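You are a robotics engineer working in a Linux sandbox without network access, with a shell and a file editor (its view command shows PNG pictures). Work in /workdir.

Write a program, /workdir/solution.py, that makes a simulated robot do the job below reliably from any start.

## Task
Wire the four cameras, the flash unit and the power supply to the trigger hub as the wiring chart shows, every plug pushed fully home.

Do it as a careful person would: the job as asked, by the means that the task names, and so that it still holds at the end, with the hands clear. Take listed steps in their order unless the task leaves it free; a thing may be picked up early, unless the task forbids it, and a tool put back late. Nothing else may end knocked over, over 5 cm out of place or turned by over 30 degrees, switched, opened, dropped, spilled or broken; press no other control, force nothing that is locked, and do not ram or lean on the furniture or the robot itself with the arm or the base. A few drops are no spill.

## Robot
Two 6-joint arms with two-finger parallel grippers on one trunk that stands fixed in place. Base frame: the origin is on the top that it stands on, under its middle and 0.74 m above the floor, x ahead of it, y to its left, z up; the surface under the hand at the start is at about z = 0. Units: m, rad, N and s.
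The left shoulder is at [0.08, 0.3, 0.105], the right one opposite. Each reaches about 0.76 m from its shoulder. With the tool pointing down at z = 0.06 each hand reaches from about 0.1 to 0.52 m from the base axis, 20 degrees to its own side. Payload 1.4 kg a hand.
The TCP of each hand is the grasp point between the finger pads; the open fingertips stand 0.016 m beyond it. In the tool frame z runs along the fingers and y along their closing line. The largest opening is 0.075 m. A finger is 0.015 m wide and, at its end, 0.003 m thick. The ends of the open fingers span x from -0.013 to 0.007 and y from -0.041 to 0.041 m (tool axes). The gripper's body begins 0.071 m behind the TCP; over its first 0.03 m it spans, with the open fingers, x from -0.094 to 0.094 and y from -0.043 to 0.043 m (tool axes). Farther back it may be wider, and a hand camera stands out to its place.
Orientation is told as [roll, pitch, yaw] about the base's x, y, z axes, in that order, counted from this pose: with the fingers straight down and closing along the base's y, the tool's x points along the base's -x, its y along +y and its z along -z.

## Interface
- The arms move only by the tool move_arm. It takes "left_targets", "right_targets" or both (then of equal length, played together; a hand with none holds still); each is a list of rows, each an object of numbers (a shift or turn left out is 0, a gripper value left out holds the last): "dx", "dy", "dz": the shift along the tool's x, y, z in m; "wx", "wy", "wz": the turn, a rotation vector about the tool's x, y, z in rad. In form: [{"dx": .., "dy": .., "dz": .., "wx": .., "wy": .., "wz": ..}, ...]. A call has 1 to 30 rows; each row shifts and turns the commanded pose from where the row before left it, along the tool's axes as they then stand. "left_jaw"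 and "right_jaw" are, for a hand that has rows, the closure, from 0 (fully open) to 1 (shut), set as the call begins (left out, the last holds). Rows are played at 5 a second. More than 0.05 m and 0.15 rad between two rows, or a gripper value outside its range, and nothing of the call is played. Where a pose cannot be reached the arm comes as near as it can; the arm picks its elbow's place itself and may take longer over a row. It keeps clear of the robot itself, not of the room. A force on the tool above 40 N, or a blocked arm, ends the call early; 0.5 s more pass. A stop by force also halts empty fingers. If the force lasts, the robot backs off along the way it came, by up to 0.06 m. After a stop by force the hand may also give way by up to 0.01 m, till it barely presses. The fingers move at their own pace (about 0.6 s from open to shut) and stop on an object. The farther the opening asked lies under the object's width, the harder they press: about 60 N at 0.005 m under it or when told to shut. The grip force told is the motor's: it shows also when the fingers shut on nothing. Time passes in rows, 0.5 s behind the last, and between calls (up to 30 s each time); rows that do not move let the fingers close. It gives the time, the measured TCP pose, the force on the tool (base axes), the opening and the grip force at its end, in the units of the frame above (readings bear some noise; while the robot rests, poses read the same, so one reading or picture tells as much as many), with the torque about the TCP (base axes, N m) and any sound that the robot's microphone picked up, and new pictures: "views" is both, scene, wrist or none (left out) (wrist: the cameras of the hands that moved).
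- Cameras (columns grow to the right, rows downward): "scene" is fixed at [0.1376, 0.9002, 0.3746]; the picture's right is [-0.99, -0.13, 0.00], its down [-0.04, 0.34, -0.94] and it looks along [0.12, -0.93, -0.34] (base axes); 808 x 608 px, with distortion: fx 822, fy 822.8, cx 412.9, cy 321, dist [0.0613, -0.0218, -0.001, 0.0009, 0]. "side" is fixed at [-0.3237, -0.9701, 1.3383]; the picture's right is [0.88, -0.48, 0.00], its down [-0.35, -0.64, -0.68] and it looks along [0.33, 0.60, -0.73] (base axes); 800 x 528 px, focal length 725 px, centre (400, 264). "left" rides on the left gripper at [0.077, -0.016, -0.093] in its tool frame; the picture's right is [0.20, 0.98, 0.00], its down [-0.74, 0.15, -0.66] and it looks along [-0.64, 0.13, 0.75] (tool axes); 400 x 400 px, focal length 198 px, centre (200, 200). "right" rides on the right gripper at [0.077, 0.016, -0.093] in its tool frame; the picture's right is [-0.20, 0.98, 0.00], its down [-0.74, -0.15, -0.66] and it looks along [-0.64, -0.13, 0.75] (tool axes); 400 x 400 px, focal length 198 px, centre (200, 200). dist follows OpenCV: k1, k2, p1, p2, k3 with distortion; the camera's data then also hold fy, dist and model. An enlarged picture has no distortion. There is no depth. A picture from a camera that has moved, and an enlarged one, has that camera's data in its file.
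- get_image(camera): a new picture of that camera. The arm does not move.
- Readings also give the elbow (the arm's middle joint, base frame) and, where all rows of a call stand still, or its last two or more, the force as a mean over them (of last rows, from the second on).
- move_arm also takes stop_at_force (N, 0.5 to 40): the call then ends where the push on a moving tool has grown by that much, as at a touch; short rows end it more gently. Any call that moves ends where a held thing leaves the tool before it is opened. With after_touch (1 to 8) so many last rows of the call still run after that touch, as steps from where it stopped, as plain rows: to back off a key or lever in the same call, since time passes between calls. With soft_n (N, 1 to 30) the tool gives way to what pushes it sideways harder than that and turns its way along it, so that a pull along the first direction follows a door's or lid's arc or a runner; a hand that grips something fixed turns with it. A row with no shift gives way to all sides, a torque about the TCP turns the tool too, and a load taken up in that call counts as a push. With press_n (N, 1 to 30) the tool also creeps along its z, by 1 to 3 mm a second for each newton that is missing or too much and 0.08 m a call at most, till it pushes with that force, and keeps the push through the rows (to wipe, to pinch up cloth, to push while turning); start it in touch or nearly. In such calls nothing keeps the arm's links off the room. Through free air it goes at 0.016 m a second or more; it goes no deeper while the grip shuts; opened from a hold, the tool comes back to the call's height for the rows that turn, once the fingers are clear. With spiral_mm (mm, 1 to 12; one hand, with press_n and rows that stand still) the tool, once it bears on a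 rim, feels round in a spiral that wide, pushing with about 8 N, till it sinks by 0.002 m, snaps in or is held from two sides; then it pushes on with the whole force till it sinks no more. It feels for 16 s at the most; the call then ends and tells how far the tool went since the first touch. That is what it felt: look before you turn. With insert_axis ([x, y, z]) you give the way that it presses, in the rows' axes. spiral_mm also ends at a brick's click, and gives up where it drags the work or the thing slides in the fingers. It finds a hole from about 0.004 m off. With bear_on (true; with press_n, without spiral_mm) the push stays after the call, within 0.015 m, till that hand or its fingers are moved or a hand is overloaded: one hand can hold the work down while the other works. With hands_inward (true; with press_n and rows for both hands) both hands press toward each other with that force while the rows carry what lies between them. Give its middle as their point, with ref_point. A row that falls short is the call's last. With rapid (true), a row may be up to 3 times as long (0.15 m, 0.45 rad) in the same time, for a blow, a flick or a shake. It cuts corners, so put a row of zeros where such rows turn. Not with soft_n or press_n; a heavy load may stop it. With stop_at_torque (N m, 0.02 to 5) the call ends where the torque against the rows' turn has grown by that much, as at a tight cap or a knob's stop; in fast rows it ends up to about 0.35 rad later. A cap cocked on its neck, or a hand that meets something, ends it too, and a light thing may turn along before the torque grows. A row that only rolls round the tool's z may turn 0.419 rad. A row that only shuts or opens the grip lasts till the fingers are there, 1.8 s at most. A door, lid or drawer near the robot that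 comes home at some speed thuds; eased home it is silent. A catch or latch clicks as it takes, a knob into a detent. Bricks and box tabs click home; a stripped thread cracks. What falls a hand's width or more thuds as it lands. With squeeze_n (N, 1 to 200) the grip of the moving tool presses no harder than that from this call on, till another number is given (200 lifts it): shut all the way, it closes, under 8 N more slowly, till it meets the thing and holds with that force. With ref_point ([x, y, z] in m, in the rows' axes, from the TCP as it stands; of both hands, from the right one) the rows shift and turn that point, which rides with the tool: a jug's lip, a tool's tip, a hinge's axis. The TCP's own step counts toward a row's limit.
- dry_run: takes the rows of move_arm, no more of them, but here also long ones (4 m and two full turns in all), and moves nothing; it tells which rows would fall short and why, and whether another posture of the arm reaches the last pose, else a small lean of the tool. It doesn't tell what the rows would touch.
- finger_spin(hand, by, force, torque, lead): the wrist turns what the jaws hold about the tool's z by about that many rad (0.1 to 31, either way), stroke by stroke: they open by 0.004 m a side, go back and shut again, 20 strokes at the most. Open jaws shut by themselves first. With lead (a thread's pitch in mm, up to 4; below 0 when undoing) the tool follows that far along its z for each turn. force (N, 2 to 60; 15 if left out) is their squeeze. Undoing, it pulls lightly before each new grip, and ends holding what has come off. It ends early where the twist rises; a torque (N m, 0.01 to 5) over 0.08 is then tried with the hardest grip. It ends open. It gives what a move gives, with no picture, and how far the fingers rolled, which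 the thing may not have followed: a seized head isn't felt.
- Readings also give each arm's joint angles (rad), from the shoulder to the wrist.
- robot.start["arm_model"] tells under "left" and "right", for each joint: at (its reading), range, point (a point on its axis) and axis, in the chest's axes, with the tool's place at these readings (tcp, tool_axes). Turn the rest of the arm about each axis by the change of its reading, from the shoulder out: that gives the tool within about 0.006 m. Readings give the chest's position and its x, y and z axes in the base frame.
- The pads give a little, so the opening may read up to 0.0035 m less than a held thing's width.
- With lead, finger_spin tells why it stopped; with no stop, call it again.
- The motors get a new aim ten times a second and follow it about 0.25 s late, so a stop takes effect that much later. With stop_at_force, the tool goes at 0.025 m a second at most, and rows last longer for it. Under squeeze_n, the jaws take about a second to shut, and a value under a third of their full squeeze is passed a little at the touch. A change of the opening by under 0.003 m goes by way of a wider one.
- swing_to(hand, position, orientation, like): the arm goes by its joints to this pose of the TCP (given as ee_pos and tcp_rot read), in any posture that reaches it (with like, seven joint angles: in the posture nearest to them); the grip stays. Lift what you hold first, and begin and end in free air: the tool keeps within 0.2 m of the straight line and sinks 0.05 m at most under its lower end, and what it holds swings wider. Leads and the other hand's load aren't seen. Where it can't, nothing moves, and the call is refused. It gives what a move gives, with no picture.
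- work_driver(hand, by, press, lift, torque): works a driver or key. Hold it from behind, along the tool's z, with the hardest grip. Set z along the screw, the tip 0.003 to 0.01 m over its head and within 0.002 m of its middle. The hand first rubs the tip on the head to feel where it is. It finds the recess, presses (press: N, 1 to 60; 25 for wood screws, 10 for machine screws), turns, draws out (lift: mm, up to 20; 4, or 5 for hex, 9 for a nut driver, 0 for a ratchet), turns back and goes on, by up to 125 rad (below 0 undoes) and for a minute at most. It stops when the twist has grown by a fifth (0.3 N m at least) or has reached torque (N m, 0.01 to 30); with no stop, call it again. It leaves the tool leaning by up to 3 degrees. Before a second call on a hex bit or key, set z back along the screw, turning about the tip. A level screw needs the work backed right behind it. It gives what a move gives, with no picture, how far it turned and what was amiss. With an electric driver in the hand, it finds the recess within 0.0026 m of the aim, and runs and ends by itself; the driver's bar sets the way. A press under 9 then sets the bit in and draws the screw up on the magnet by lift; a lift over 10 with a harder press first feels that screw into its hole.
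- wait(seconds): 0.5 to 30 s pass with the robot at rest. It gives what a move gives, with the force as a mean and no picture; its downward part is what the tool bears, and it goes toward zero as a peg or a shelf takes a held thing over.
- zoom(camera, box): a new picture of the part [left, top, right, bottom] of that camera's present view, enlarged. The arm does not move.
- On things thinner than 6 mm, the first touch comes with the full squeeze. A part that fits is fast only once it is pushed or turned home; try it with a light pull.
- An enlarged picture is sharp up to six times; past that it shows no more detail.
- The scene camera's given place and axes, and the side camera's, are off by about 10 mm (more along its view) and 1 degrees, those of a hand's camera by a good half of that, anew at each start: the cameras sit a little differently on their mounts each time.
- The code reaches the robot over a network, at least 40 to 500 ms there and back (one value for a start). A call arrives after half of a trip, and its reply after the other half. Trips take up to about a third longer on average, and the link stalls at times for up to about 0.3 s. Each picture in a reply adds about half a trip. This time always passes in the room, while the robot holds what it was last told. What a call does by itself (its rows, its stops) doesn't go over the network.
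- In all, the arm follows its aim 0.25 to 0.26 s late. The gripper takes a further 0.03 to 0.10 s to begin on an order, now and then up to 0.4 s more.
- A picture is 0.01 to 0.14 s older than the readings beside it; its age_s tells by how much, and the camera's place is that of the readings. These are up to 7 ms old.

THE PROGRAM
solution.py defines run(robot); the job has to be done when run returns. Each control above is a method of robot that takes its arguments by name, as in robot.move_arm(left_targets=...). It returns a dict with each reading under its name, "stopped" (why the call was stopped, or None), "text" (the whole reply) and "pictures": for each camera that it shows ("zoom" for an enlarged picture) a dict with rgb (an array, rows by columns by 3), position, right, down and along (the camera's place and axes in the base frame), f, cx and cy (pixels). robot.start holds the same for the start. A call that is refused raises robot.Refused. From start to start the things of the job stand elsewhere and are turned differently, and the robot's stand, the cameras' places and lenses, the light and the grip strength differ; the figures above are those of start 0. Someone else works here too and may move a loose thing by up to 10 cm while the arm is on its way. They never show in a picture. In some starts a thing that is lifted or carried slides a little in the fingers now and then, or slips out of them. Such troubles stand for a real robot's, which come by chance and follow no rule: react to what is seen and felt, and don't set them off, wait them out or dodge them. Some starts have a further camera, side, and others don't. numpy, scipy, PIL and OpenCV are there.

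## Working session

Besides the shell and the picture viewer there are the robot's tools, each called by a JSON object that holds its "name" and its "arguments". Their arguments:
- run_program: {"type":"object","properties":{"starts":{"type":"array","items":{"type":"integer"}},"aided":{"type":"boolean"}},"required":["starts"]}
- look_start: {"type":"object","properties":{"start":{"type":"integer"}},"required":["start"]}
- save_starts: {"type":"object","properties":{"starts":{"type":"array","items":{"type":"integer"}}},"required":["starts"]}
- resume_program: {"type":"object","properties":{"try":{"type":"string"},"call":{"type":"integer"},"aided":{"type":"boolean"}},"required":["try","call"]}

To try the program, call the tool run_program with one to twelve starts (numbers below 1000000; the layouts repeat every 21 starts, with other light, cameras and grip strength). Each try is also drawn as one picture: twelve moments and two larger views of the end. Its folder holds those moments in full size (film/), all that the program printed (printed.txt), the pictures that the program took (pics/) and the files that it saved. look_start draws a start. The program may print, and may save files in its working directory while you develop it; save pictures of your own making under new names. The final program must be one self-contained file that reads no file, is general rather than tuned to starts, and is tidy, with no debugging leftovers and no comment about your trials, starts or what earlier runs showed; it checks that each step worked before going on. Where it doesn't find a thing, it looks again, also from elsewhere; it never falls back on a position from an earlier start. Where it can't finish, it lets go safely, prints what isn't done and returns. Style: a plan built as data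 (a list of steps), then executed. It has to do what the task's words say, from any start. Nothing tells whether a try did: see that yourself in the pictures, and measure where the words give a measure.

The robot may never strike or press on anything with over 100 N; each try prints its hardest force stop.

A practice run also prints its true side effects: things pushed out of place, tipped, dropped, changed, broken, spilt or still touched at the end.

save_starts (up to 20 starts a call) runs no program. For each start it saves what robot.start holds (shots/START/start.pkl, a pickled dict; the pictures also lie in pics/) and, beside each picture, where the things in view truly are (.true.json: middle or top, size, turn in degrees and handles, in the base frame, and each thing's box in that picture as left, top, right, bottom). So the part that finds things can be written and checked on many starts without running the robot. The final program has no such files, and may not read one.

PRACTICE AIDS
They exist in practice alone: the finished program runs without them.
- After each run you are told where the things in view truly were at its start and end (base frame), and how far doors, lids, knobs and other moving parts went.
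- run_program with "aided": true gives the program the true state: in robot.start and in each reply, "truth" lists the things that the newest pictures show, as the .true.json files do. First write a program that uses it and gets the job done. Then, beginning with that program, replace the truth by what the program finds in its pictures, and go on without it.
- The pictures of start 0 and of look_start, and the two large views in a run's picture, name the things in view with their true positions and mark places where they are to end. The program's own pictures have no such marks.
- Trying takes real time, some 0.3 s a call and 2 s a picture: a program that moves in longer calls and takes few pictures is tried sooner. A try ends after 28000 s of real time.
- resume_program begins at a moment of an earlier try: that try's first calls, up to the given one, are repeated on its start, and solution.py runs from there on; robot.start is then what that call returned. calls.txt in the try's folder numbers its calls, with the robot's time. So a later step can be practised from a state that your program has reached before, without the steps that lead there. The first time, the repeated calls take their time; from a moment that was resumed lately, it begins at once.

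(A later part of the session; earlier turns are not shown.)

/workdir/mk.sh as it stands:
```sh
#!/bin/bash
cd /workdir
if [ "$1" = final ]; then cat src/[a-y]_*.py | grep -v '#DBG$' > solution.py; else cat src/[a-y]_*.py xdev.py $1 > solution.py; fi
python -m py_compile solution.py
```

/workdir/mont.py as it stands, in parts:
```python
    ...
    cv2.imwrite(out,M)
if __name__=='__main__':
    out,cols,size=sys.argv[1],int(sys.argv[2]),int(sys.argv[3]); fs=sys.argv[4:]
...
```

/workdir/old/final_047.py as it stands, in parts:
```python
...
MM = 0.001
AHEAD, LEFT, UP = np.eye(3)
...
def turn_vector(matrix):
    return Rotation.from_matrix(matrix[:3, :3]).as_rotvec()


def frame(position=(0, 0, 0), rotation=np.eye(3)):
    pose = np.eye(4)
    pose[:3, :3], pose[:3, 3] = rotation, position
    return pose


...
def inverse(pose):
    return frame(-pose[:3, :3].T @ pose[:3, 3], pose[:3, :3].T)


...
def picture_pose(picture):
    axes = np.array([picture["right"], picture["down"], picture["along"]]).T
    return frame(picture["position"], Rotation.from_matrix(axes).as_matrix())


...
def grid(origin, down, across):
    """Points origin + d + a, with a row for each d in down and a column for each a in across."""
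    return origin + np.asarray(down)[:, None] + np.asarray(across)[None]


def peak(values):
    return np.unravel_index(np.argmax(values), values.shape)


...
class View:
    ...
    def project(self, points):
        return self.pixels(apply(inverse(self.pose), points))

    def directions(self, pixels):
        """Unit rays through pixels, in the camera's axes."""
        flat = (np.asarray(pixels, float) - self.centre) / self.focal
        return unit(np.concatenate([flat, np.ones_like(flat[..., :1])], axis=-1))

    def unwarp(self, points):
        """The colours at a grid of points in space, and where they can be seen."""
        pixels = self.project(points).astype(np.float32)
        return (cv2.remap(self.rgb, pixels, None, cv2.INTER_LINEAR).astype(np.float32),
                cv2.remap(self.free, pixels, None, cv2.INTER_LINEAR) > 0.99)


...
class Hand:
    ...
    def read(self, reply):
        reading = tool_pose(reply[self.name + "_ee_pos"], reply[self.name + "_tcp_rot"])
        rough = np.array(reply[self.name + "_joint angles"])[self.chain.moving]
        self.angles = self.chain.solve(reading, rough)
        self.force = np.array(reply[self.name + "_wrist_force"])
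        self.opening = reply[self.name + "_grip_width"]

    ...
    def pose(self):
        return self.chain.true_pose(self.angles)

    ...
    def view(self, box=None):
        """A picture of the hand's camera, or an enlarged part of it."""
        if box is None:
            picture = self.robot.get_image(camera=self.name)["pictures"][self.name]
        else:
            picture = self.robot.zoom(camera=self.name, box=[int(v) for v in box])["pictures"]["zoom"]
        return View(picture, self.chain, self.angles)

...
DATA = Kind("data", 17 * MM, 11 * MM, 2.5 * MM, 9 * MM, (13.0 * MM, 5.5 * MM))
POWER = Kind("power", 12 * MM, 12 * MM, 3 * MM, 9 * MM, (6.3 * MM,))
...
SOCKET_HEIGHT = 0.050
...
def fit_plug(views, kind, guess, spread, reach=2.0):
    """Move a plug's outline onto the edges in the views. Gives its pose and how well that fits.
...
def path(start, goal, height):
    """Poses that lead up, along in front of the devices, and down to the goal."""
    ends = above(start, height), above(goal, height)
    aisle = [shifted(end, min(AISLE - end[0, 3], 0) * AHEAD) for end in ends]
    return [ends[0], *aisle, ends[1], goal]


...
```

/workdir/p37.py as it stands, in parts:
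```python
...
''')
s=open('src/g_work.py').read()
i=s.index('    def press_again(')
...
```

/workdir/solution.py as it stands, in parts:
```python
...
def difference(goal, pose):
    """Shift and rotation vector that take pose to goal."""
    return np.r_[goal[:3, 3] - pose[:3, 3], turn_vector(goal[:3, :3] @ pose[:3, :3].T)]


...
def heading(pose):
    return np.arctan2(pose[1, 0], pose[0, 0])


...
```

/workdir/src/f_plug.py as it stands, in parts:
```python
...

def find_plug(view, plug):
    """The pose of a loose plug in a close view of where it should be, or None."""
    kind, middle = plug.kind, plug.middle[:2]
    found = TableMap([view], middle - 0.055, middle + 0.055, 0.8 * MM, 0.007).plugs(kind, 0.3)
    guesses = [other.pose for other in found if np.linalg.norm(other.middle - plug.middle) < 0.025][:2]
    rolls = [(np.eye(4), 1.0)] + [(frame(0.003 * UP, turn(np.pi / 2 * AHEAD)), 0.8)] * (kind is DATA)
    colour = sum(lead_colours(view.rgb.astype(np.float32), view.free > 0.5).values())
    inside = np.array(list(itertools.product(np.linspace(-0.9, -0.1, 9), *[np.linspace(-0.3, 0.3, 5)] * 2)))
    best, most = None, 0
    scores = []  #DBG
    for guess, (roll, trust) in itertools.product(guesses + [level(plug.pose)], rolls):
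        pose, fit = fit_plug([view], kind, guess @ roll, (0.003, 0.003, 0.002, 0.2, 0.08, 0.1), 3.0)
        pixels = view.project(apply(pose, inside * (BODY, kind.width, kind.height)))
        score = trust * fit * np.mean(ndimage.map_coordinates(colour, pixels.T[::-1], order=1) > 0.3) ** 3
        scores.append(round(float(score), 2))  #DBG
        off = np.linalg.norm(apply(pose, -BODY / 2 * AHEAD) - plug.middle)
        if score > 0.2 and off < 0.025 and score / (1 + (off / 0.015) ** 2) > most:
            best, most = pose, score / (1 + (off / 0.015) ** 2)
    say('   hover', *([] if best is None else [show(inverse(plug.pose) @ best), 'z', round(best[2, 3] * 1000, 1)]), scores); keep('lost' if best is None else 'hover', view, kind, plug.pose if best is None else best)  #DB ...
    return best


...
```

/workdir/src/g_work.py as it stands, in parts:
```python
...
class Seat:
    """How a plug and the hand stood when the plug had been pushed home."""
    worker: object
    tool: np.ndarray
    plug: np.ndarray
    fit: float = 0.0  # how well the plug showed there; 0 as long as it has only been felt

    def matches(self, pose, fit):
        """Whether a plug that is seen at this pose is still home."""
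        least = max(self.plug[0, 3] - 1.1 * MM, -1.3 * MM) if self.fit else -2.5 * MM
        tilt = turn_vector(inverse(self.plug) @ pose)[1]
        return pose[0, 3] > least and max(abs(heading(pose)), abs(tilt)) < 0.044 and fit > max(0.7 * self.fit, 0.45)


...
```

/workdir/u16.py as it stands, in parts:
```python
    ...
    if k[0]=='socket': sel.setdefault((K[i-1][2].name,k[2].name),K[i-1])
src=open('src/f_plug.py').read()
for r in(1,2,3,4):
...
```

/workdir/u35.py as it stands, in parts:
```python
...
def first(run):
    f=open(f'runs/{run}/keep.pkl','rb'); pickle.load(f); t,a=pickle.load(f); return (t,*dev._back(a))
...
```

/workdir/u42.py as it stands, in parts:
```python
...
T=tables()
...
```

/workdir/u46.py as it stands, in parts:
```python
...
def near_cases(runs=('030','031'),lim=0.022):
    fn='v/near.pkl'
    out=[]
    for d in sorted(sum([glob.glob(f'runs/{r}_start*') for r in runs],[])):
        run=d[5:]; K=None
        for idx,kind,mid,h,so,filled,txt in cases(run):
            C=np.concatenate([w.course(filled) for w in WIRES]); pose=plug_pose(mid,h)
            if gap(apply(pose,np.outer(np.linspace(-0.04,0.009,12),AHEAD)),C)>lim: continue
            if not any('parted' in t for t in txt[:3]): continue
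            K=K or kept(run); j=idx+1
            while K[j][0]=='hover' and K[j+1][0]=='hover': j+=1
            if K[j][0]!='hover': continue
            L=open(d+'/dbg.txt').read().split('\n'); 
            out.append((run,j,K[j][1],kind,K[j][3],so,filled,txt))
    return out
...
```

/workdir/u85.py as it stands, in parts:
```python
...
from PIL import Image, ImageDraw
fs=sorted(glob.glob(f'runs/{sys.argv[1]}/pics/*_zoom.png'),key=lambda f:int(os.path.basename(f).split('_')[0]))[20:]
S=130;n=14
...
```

```bash
cd /workdir && ls -la runs/*/keep.pkl | awk '{print $5,$9}' | tail -40; cat xlib.py; cat pk.py | head -40; sed -n '1,30p' solution.py; sed -n '1270,1286p' solution.py; grep -n "seat\.fit\|Seat(" solution.py
```

```text
7030608 runs/022_start0/keep.pkl
0 runs/023_start0/keep.pkl
0 runs/023_start5/keep.pkl
0 runs/024_start0/keep.pkl
0 runs/024_start5/keep.pkl
38673798 runs/025_start0/keep.pkl
10049073 runs/025_start1/keep.pkl
20037084 runs/026_start0/keep.pkl
20037084 runs/026_start1/keep.pkl
20037084 runs/026_start12/keep.pkl
20037084 runs/026_start13/keep.pkl
20037084 runs/026_start16/keep.pkl
20037084 runs/026_start18/keep.pkl
20037084 runs/026_start2/keep.pkl
20037084 runs/026_start4/keep.pkl
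20037084 runs/026_start7/keep.pkl
20037084 runs/026_start8/keep.pkl
38122515 runs/031_start49/keep.pkl
import pickle
_f=open('dbg.txt','w')
np.set_printoptions(precision=2,suppress=True,linewidth=200)
def say(*a): print(*a,file=_f,flush=True)
CAL0=__CAL__
def hands0(robot):
    H={}
    for h in('left','right'):
        H[h]=Hand(robot,h); H[h].chain.errors=np.array(CAL0[h])
    return H
def mine(p):
    return turn([0,0,-0.029])@np.array(p)+[-0.0065,0.0015,0]
def st(H,tag,goal=None):
    r=H.reply; d=difference(H.pose,goal) if goal is not None else np.zeros(6)
    say(tag,'pos',H.pose[:3,3]*1000,'err',d[:3]*1000,np.degrees(d[3:]),'lag',(H.aim-H.angles)*1000,'F',H.force,'w',round(H.opening*1000,1),r['stopped'],r['clock'])
def settle(H,goal,n=6):
    q=H.chain.true_angles(goal,H.angles)
    for i in range(n):
        e=q-H.angles; J=H.chain.forward(H.angles)[1]
        if np.linalg.norm(difference(goal,H.pose)[:3])<0.0003: break
        lag=H.aim-H.angles
        need=np.abs(e)*np.maximum(np.linalg.norm(J[:3],axis=0),0.05)>0.00015
        aim=np.where(e*lag>=0,H.aim+e,q-0.7*lag)
        H.play([np.where(need,aim,H.aim)]); say('   dq',(q-H.angles)*1000); st(H,'settle',goal)
from PIL import Image
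def save(name,rgb,flip=True): Image.fromarray(np.ascontiguousarray(rgb[::-1,::-1] if flip else rgb)).save(name+'.png')
def scene(robot,name,p,half=50):
    P=robot.start['pictures']['scene'] if 'START' not in globals() else START['pictures']['scene']
    l=apply(inverse(picture_pose(P)),p); u=l[:2]/l[2]*P['f']+[P['cx'],P['cy']]
    save(name,robot.zoom(camera='scene',box=[int(u[0]-half*1.33),int(u[1]-half),int(u[0]+half*1.33),int(u[1]+half)])['pictures']['zoom']['rgb'],False)
def plug_frame(p,yaw): return frame(p,turn([0,0,yaw]))
GRIP=tool_pose([-0.017,0,-0.0045],[0,-0.45,0])@frame([0,0,-0.016])
def sock(u,z): 
    k=0.03745; return plug_frame([0.43235+u*k,u,z],-k)
def zoomat(A,p,half):
    v=A.view() if 0 else None
    l=apply(inverse(A.pose@A.chain.mount),p); u=l[:2]/l[2]*197.9+200
    u=np.clip(u,half,400-half); return A.view([u[0]-half,u[1]-half,u[0]+half,u[1]+half])
def nudge_to(A,goal,n=3):
    q=A.chain.true_angles(goal,A.angles)
    for i in range(n):
        A.play([A.aim+(q-A.angles)]); st(A,'nudge',goal)
def resumed(robot,h='left'):
    global START
    START=pickle.load(open('/workdir/shots/0/start.pkl','rb')); now=robot.start
    class R: start=START
    A=Hand(R,h); A.robot=robot; A.chain.errors=np.array(CAL0[h]); A.read(now); A.aim=A.angles; A.reply=now
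    return A
def extra(A): 
    t=[l for l in A.reply['text'].split('\n') if not l.startswith(('left_','right_','chest','clock','left joints','right joints'))]
    if t: say('     TEXT',t)
def stp(A,tag,S,grip=None):
    P=inverse(S)@A.pose@inverse(GRIP if grip is None else grip); r=A.reply
    say(tag,'plug',P[:3,3]*1000,np.degrees(turn_vector(P)),'F',A.force,'M',r[A.name+'_moment'],'w',round(A.opening*1000,1),r['clock']); extra(A)
KP=np.array([80,80,80,10,10,10.])
def preload(A,S,F,grip=GRIP):
    J=A.chain.forward(A.angles+A.chain.offsets)[1]; r=(A.pose@inverse(grip))[:3,3]-A.pose[:3,3]; f=S[:3,0]*F
    return J.T@np.r_[f,np.cross(r,f)]/KP
def ramp(A,aim,hold=2,step=0.05):
    n=int(np.abs(aim-A.aim).max()/step)+1
    return A.play([A.aim+(aim-A.aim)*(i+1)/n for i in range(n)]+[aim]*hold)
def creep(A,S,xs,y,z,grip=GRIP):
    for x in xs:
        q=A.chain.true_angles(S@frame([x*MM,y*MM,z*MM])@grip,A.angles); ramp(A,A.aim+q-A.angles,1)
def rock(A,centre,amp=20,n=10):
    B=np.array([1,1.3,-1.2,1.2,1.2,1])*MM
    return A.play([centre+B*amp*(1-i/(n+2))*(-1)**i for i in range(n)]+[centre])
def twist_dir(A,tip):
    J=A.chain.forward(A.angles+A.chain.offsets)[1]; w=A.pose[:3,:3]@np.array([0.8,0.8,0.6]); return np.linalg.solve(J,np.r_[np.cross(w,A.pose[:3,3]-tip),w])
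def rock2(A,centre,tip,amp=20,n=10):
    B=twist_dir(A,tip)*MM
    return A.play([centre+B*amp*(1-i/(n+2))*(-1)**i for i in range(n)]+[centre])
def grip_at(back,pitch): return tool_pose([-back,0,-0.0045],[0,pitch,0])@frame([0,0,-0.016])
def pick0(A,c,yawdeg,tip,grip,zt=-0.0055):
    P=plug_frame(mine([*c,0])+[0,0,zt+0.006],np.radians(yawdeg+90)-0.029)@frame([(0.037+tip)/2-tip,0,0]); G=P@grip
    A.move(shifted(A.pose,[0,0,0.001]),shifted(G,[0,0,0.10]),shifted(G,[0,0,0.012]),opening=0.035)
    rock(A,A.aim); A.aim=A.angles
    rock(A,A.chain.true_angles(G,A.angles),14); st(A,'down',G)
    A.play([A.aim]*2,opening=0); st(A,'closed',G)
    A.move(shifted(G,[0,0,0.05])); return P
def insert0(A,S,tip,grip,robot,name,pts=None):
    at=lambda x,y=0,z=0: A.chain.true_angles(S@frame([x*MM-tip,y*MM,z*MM])@grip,A.angles)
    where=lambda: (inverse(S)@A.pose@inverse(grip)@[tip,0,0,1])[:3]*1000
    A.move(S@frame([-tip-0.025,0,0])@grip); rock(A,at(-12)); A.aim=A.angles
    save(name+'_front',zoomat(A,S[:3,3],40).rgb)
    rock(A,at(-6)); A.aim=A.angles; say('free',where())
    pre=preload(A,S,1,grip); off=np.array([0,0,-1.]); x=0
    for y,z in pts or [(0,0),(0,0),(0,1.7),(0,-1.7),(1.7,0),(-1.7,0),(1.7,1.7),(-1.7,1.7),(1.7,-1.7),(-1.7,-1.7),(0,3.2),(0,-3.2)]:
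        base=at(x,y+off[1],z+off[2]); rock(A,base+pre*2.5); w=where(); off-=0.7*(w-[0,y,z]); x=w[0]
        base=at(x,y+off[1],z+off[2]) if 0 else base
        ramp(A,base+pre*9); w2=where(); say(name,(y,z),w,w2,A.force); extra(A)
        if w2[0]-w[0]>2.8 or 'snap' in A.reply['text']: break
        ramp(A,base,0)
    else: return False
    F=9
    while 'snap' not in A.reply['text'] and F<24:
        F+=2; ramp(A,at(where()[0],*(w2[1:]))+pre*F); say('   F',F,where(),A.force); extra(A)
    ramp(A,A.angles+pre*2); say('unloaded',where(),A.force); extra(A); save(name+'_home',zoomat(A,S[:3,3],40).rgb)
    ramp(A,A.angles-pre*3); say('pull',where(),A.force); extra(A)
    ramp(A,A.angles); A.play([A.aim]*2,opening=0.028); say('open',where(),A.force); extra(A); save(name+'_open',zoomat(A,S[:3,3],40).rgb)
    A.move(shifted(A.pose,[-0.01,0,0.03]),shifted(A.pose,[-0.05,0,0.06])); save(name+'_away',A.view().rgb)
    return True
from dev import *
K=kept(sys.argv[1]); out=[]
for i in map(int,sys.argv[2:]):
    e=K[i]
    if e[0]=='socket':
        im=overlay(e[1],None,None,0.8,f'{i} socket'); p=(e[1].project(e[3])+.5)*0.8; cv2.circle(im,(int(319-p[0]),int(319-p[1])),3,(0,255,0),1); out.append(im)
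    else: out.append(overlay(e[1],e[2],e[3],0.8,f'{i} {e[0]}'))
mont(out,'v/a.png',4)
"""Wire the cameras, the flash unit and the power supply to the trigger hub.

The hands' cameras are first calibrated against what they see. From then on all poses are given
in the row's frame: x into the devices' front faces, y to the left from the hub's middle, z up
from the table.
"""
import contextlib
import itertools
from dataclasses import dataclass

import cv2
import numpy as np
from numpy.lib.stride_tricks import sliding_window_view
from scipy import ndimage
from scipy.optimize import linear_sum_assignment
from scipy.spatial.transform import Rotation

MM = 0.001
AHEAD, LEFT, UP = np.eye(3)
FINGERS_DOWN = np.diag([-1.0, 1.0, -1.0])


class Trouble(Exception):
    """A step did not go as planned."""


# ---------------------------------------------------------------- geometry

def turn(vector):
    return cv2.Rodrigues(np.asarray(vector, float).reshape(3, 1))[0]
    def sight(self, socket):
        """Look at a socket over the held plug. Gives the eye's place and the ray, 1 long in x."""
        hand, place = self.hand, socket.place + self.depth * AHEAD
        eye = (inverse(self.held) @ hand.chain.mount)[:3, 3] - self.kind.tip * AHEAD
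        over = np.array([-0.010 - self.kind.tip, 0, 0.015]) - eye
        hand.settle(self.tool_at(place - eye - over * (0.012 - eye[0]) / over[0]), step=0.02, laden=True)
        view = self.look(hand.pose @ self.held @ frame(0.01 * AHEAD), 36)
        self.check_hold(socket, view)
        pitch = 0.1 * MM
        steps = np.arange(-140, 141) * pitch
        points = grid(socket.place, np.outer(steps, UP), np.outer(steps, LEFT))
        likeness, _ = socket_likeness(view, points, socket.kind, pitch)
        best = peak(likeness * np.exp(-np.sum((points - socket.place) ** 2, axis=2) / 0.009 ** 2))
        ray = (points[best] if likeness[best] > 0.3 else socket.place) - view.eye
        return view.eye, ray / ray[0]

    def line_up(self, tip):
1345:                return Seat(self, self.hand.pose, self.hand.pose @ self.held)
1353:        view, loose = self.look(seat.plug, 36), 0.0003 if seat.fit else 0.002
1832:                if not seat.fit:
1833:                    seat.plug, seat.fit = pose, fit
1837:            seat.fit = 0 if pressed else seat.fit
```

```bash
cd /workdir && cat > u87.py <<'EOF'
import sys,glob,os,json,pickle,importlib.util
from PIL import Image
from multiprocessing import Pool
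exec(open('old/final_047.py').read())
class V(View):
    def __init__(self,f):
        j=json.load(open(f.replace('.png','.json'))); self.rgb=np.asarray(Image.open(f).convert('RGB')); self.focal=j['f']
        self.centre=np.array([j['cx'],j['cy']])-.5; self.free=np.ones(self.rgb.shape[:2],np.float32)
        self.pose=picture_pose(j); self.eye=self.pose[:3,3]; self.id=int(os.path.basename(f).split('_')[0])
    def move(self,T): self.pose=T@self.pose; self.eye=self.pose[:3,3]
def align(view, first, y):
    pitch, reach, label = 0.1 * MM, 30, y * LEFT + (SOCKET_HEIGHT + 0.02) * UP
    points = grid(label, np.outer(np.arange(-90, 91) * pitch, UP), np.outer(np.arange(-160, 161) * pitch, LEFT))
    then, now = (ndimage.gaussian_laplace(colours.sum(axis=2), 3) * ndimage.binary_erosion(seen, iterations=12)
                 for colours, seen in (first.unwarp(points), view.unwarp(points)))
    m=cv2.matchTemplate(np.pad(now, reach), then, cv2.TM_CCORR)
    up, left = (np.array(peak(m)) - reach) * pitch
    view.centre = view.centre + view.project(label + (0, left, up)) - view.project(label)
    return left*1000,up*1000,m.max()/np.linalg.norm(now)/np.linalg.norm(then)
def one(d):
    cv2.setNumThreads(1)
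    fs=sorted(glob.glob(d+'/pics/*_zoom.png'),key=lambda f:int(os.path.basename(f).split('_')[0]))
    vs=[(f,V(f)) for f in fs]; vs=[(f,v) for f,v in vs if v.focal>1050 and v.eye[2]>0.14]
    groups=[]
    for f,v in vs:
        for g in groups:
            if np.linalg.norm(g[0][1].eye-v.eye)<0.009 and g[0][1].pose[:3,0]@v.pose[:3,0]>0.995: g.append((f,v)); break
        else: groups.append([(f,v)])
    out=[]
    for g in groups:
        a=V(g[0][0]); ray=a.pose[:3,:3]@a.directions([200,200]); mid=a.eye+ray*np.linalg.norm(np.array([0.421,0,0.05])[[0,2]]-a.eye[[0,2]])
        c=a.rgb[190:215,190:210].reshape(-1,3).mean(0)
        best=max(((fit_plug([a],k,frame(mid+0.014*AHEAD+s*ray),(0.004,0.004,0.004,0.1,0.1,0.1),3.0),k) for k in (DATA,POWER) for s in(-0.01,0,0.01)),key=lambda o:o[0][1])
        (p,fit),k=best; T=frame(SOCKET_HEIGHT*UP)@inverse(p); a.move(T); P=frame(SOCKET_HEIGHT*UP)
        sp=(0.002,0.002,0.0003,0.03,0.05,0.06)
        P,fit=fit_plug([a],k,P,(0.002,0.002,0.002,0.03,0.05,0.06))
        for n,(f,_) in enumerate(g[1:]):
            b=V(f); b.move(T); raw,_=fit_plug([b],k,P,sp); sh=align(b,a,0); reg,fb=fit_plug([b],k,P,sp)
            out.append((d[5:],a.id,b.id,k.name,n,len(g),(raw-P)[0,3]*1000,(reg-P)[:3,3]*1000,np.degrees(turn_vector(inverse(P)@reg)),sh,fit,fb))
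    return out
if __name__=='__main__':
    np.set_printoptions(precision=2,suppress=True)
    R=sum(Pool(8).map(one,sorted(sum((glob.glob(f'runs/{r}_start*') for r in sys.argv[1:]),[]))),[])
    pickle.dump(R,open('v/u87.pkl','wb'))
    raw=np.array([r[6] for r in R]); reg=np.array([r[7][0] for r in R]); q=np.array([r[9][2] for r in R])
    print(len(R),'raw',np.percentile(raw,[1,5,25,50,75,95,99]),'reg',np.percentile(reg,[1,5,25,50,75,95,99]),'q',np.percentile(q,[0,1,5,50]),'shift',np.abs([r[9][:2] for r in R]).max(0))
    for r in R:
        if abs(r[7][0])>0.25 or r[9][2]<0.7: print(*r[:6],f'raw {r[6]:.2f}',r[7],r[8],np.array(r[9]),f'{r[10]:.2f} {r[11]:.2f}')
EOF
nproc; time OMP_NUM_THREADS=1 python u87.py 044 047
```

```text
2
286 raw [-0.8  -0.52 -0.14  0.1   0.27  0.57  0.82] reg [-0.61 -0.09  0.01  0.07  0.13  0.2   0.36] q [0.73 0.88 0.91 0.96] shift [1.7 0.9]
044_start3000 291 785 data 1 3 raw 0.87 [ 0.6 -0.1 -0. ] [-0.03  0.31  1.16] [0.3 0.2 0.9] 0.90 0.89
044_start3002 176 717 data 1 3 raw 0.48 [ 0.26  0.01 -0.05] [-0.11  0.09  0.09] [-0.7   0.2   0.97] 0.88 0.89
044_start3002 627 719 power 0 2 raw 0.68 [ 0.45 -0.09 -0.04] [-0.22  0.37  0.63] [-1.3   0.2   0.97] 0.98 0.98
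044_start3007 332 829 data 1 3 raw 0.20 [0.34 0.03 0.  ] [-0.23  0.88 -0.41] [ 0.5  -0.1   0.97] 0.91 0.91
044_start3007 381 846 power 0 2 raw 0.18 [ 0.5  -0.33 -0.02] [-0.34  0.32  2.78] [ 1.   -0.2   0.94] 0.87 0.87
044_start3008 159 782 data 0 2 raw -0.61 [-0.6   0.18 -0.05] [ 0.17 -1.06 -1.38] [0.4  0.   0.98] 0.93 0.94
047_start3007 463 1091 data 0 3 raw -1.20 [-1.18  0.63  0.01] [-0.58 -0.74 -5.89] [1.3  0.   0.96] 0.90 0.89
047_start3007 766 1105 data 0 2 raw -0.31 [ 0.34  0.   -0.03] [-0.1   0.29  0.53] [ 0.9  -0.5   0.96] 0.76 0.75
047_start4001 269 788 data 0 2 raw -1.05 [-0.85  0.25 -0.01] [-0.11 -1.51  0.07] [-0.3  -0.2   0.95] 0.92 0.91
047_start4002 285 722 data 0 2 raw -0.38 [-0.27  0.   -0.02] [-0.01 -1.39 -0.18] [ 0.4  -0.1   0.98] 0.91 0.92
047_start4004 158 816 data 0 3 raw -0.61 [-0.51  0.05 -0.03] [-0.03 -1.47 -0.65] [ 0.6  -0.1   0.91] 0.90 0.91
047_start4008 127 787 data 0 3 raw -0.62 [-0.64  0.03 -0.04] [ 0.39 -2.21 -0.05] [0.4  0.   0.97] 0.89 0.89
real	0m39.966s
user	1m15.147s
sys	0m1.736s
```

```bash
cd /workdir && python - <<'EOF'
def edit(p,*pairs):
    s=open(p).read()
    for a,b in pairs:
        assert s.count(a)==1,(a,s.count(a)); s=s.replace(a,b)
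    open(p,'w').write(s)
edit('src/f_plug.py',('''def find_plug(view, plug):
''','''def align(view, earlier, place):
    """Shift a view so that it shows the lettering over a socket's place just where an earlier view does."""
    pitch, reach, label = 0.1 * MM, 30, place + 0.02 * UP
    points = grid(label, np.outer(np.arange(-90, 91) * pitch, UP), np.outer(np.arange(-160, 161) * pitch, LEFT))
    then, now = (ndimage.gaussian_laplace(colours.sum(axis=2), 3) * ndimage.binary_erosion(seen, iterations=12)
                 for colours, seen in (earlier.unwarp(points), view.unwarp(points)))
    up, left = (np.array(peak(cv2.matchTemplate(np.pad(now, reach), then, cv2.TM_CCORR))) - reach) * pitch
    view.centre = view.centre + view.project(label + (0, left, up)) - view.project(label)


def find_plug(view, plug):
'''))
edit('src/g_work.py',('''0 as long as it has only been felt
''','''0 as long as it has only been felt
    view: View = None  # the picture in which it showed
'''),('''        least = max(self.plug[0, 3] - 1.1 * MM, -1.3 * MM) if self.fit else -2.5 * MM
        tilt = turn_vector(inverse(self.plug) @ pose)[1]
        return pose[0, 3] > least and max(abs(heading(pose)), abs(tilt)) < 0.044 and fit > max(0.7 * self.fit, 0.45)
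''','''        depth, (shift, *_, tilt, swing) = pose[0, 3], np.abs(difference(pose, self.plug))
        if self.fit and (shift > 0.4 * MM or swing > 0.035 or depth < -1.3 * MM):
            return False
        return depth > -2.5 * MM and max(abs(heading(pose)), tilt) < 0.044 and fit > max(0.7 * self.fit, 0.45)
'''),('''0.0003 if seat.fit else 0.002
''','''0.0003 if seat.fit else 0.002
        if seat.fit:
            align(view, seat.view, seat.plug[:3, 3])
        else:
            seat.view = view
'''))
EOF
./mk.sh final && cp solution.py old/final_048.py && cp -r src old/src_048 && diff old/final_047.py solution.py; md5sum solution.py; awk 'length>120' solution.py | wc -l; grep -n "^def difference" -A5 solution.py; grep -n "align\b" solution.py
python - <<'EOF'
import json,os
from PIL import Image
src=open('u87.py').read().replace('old/final_047.py','solution.py'); exec(src[:src.index('def align')])
a,b=V('runs/047_start4001/pics/269_zoom.png'),V('runs/047_start4001/pics/788_zoom.png')
ray=a.pose[:3,:3]@a.directions([200,200]); mid=a.eye+ray*np.linalg.norm(np.array([0.421,0.05])-a.eye[[0,2]])
p,fit=max((fit_plug([a],DATA,frame(mid+0.014*AHEAD+s*ray),(0.004,0.004,0.004,0.1,0.1,0.1),3.0) for s in(-.01,0,.01)),key=lambda o:o[1])
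T=frame(SOCKET_HEIGHT*UP)@inverse(p); a.move(T); b.move(T)
P,fit=fit_plug([a],DATA,frame(SOCKET_HEIGHT*UP),(0.002,0.002,0.002,0.03,0.05,0.06)); s=Seat(None,P,P,fit,a)
for v in (a,b):
    align(v,s.view,s.plug[:3,3]); q,f=fit_plug([v],DATA,P,(0.002,0.002,0.0003,0.03,0.05,0.06)); print(np.round(difference(q,P)*1000,2),s.matches(q,f))
EOF
```

```text
944a945,954
> def align(view, earlier, place):
>     """Shift a view so that it shows the lettering over a socket's place just where an earlier view does."""
>     pitch, reach, label = 0.1 * MM, 30, place + 0.02 * UP
>     points = grid(label, np.outer(np.arange(-90, 91) * pitch, UP), np.outer(np.arange(-160, 161) * pitch, LEFT))
>     then, now = (ndimage.gaussian_laplace(colours.sum(axis=2), 3) * ndimage.binary_erosion(seen, iterations=12)
>                  for colours, seen in (earlier.unwarp(points), view.unwarp(points)))
>     up, left = (np.array(peak(cv2.matchTemplate(np.pad(now, reach), then, cv2.TM_CCORR))) - reach) * pitch
>     view.centre = view.centre + view.project(label + (0, left, up)) - view.project(label)
> 
> 
1095a1106
>     view: View = None  # the picture in which it showed
1099,1101c1110,1113
<         least = max(self.plug[0, 3] - 1.1 * MM, -1.3 * MM) if self.fit else -2.5 * MM
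<         tilt = turn_vector(inverse(self.plug) @ pose)[1]
<         return pose[0, 3] > least and max(abs(heading(pose)), abs(tilt)) < 0.044 and fit > max(0.7 * self.fit, 0.45)
---
>         depth, (shift, *_, tilt, swing) = pose[0, 3], np.abs(difference(pose, self.plug))
>         if self.fit and (shift > 0.4 * MM or swing > 0.035 or depth < -1.3 * MM):
>             return False
>         return depth > -2.5 * MM and max(abs(heading(pose)), tilt) < 0.044 and fit > max(0.7 * self.fit, 0.45)
1353a1366,1369
>         if seat.fit:
>             align(view, seat.view, seat.plug[:3, 3])
>         else:
>             seat.view = view
979b2ca847a7f253b13886e76d58e85d  solution.py
0
60:def difference(goal, pose):
61-    """Shift and rotation vector that take pose to goal."""
62-    return np.r_[goal[:3, 3] - pose[:3, 3], turn_vector(goal[:3, :3] @ pose[:3, :3].T)]
63-
64-
65-def tool_pose(position, roll_pitch_yaw):
945:def align(view, earlier, place):
1367:            align(view, seat.view, seat.plug[:3, 3])
[ 0.01  0.    0.    2.01 -1.21  0.17] True
[-8.500e-01  2.500e-01 -1.000e-02 -1.920e+00 -2.635e+01  1.210e+00] False
```

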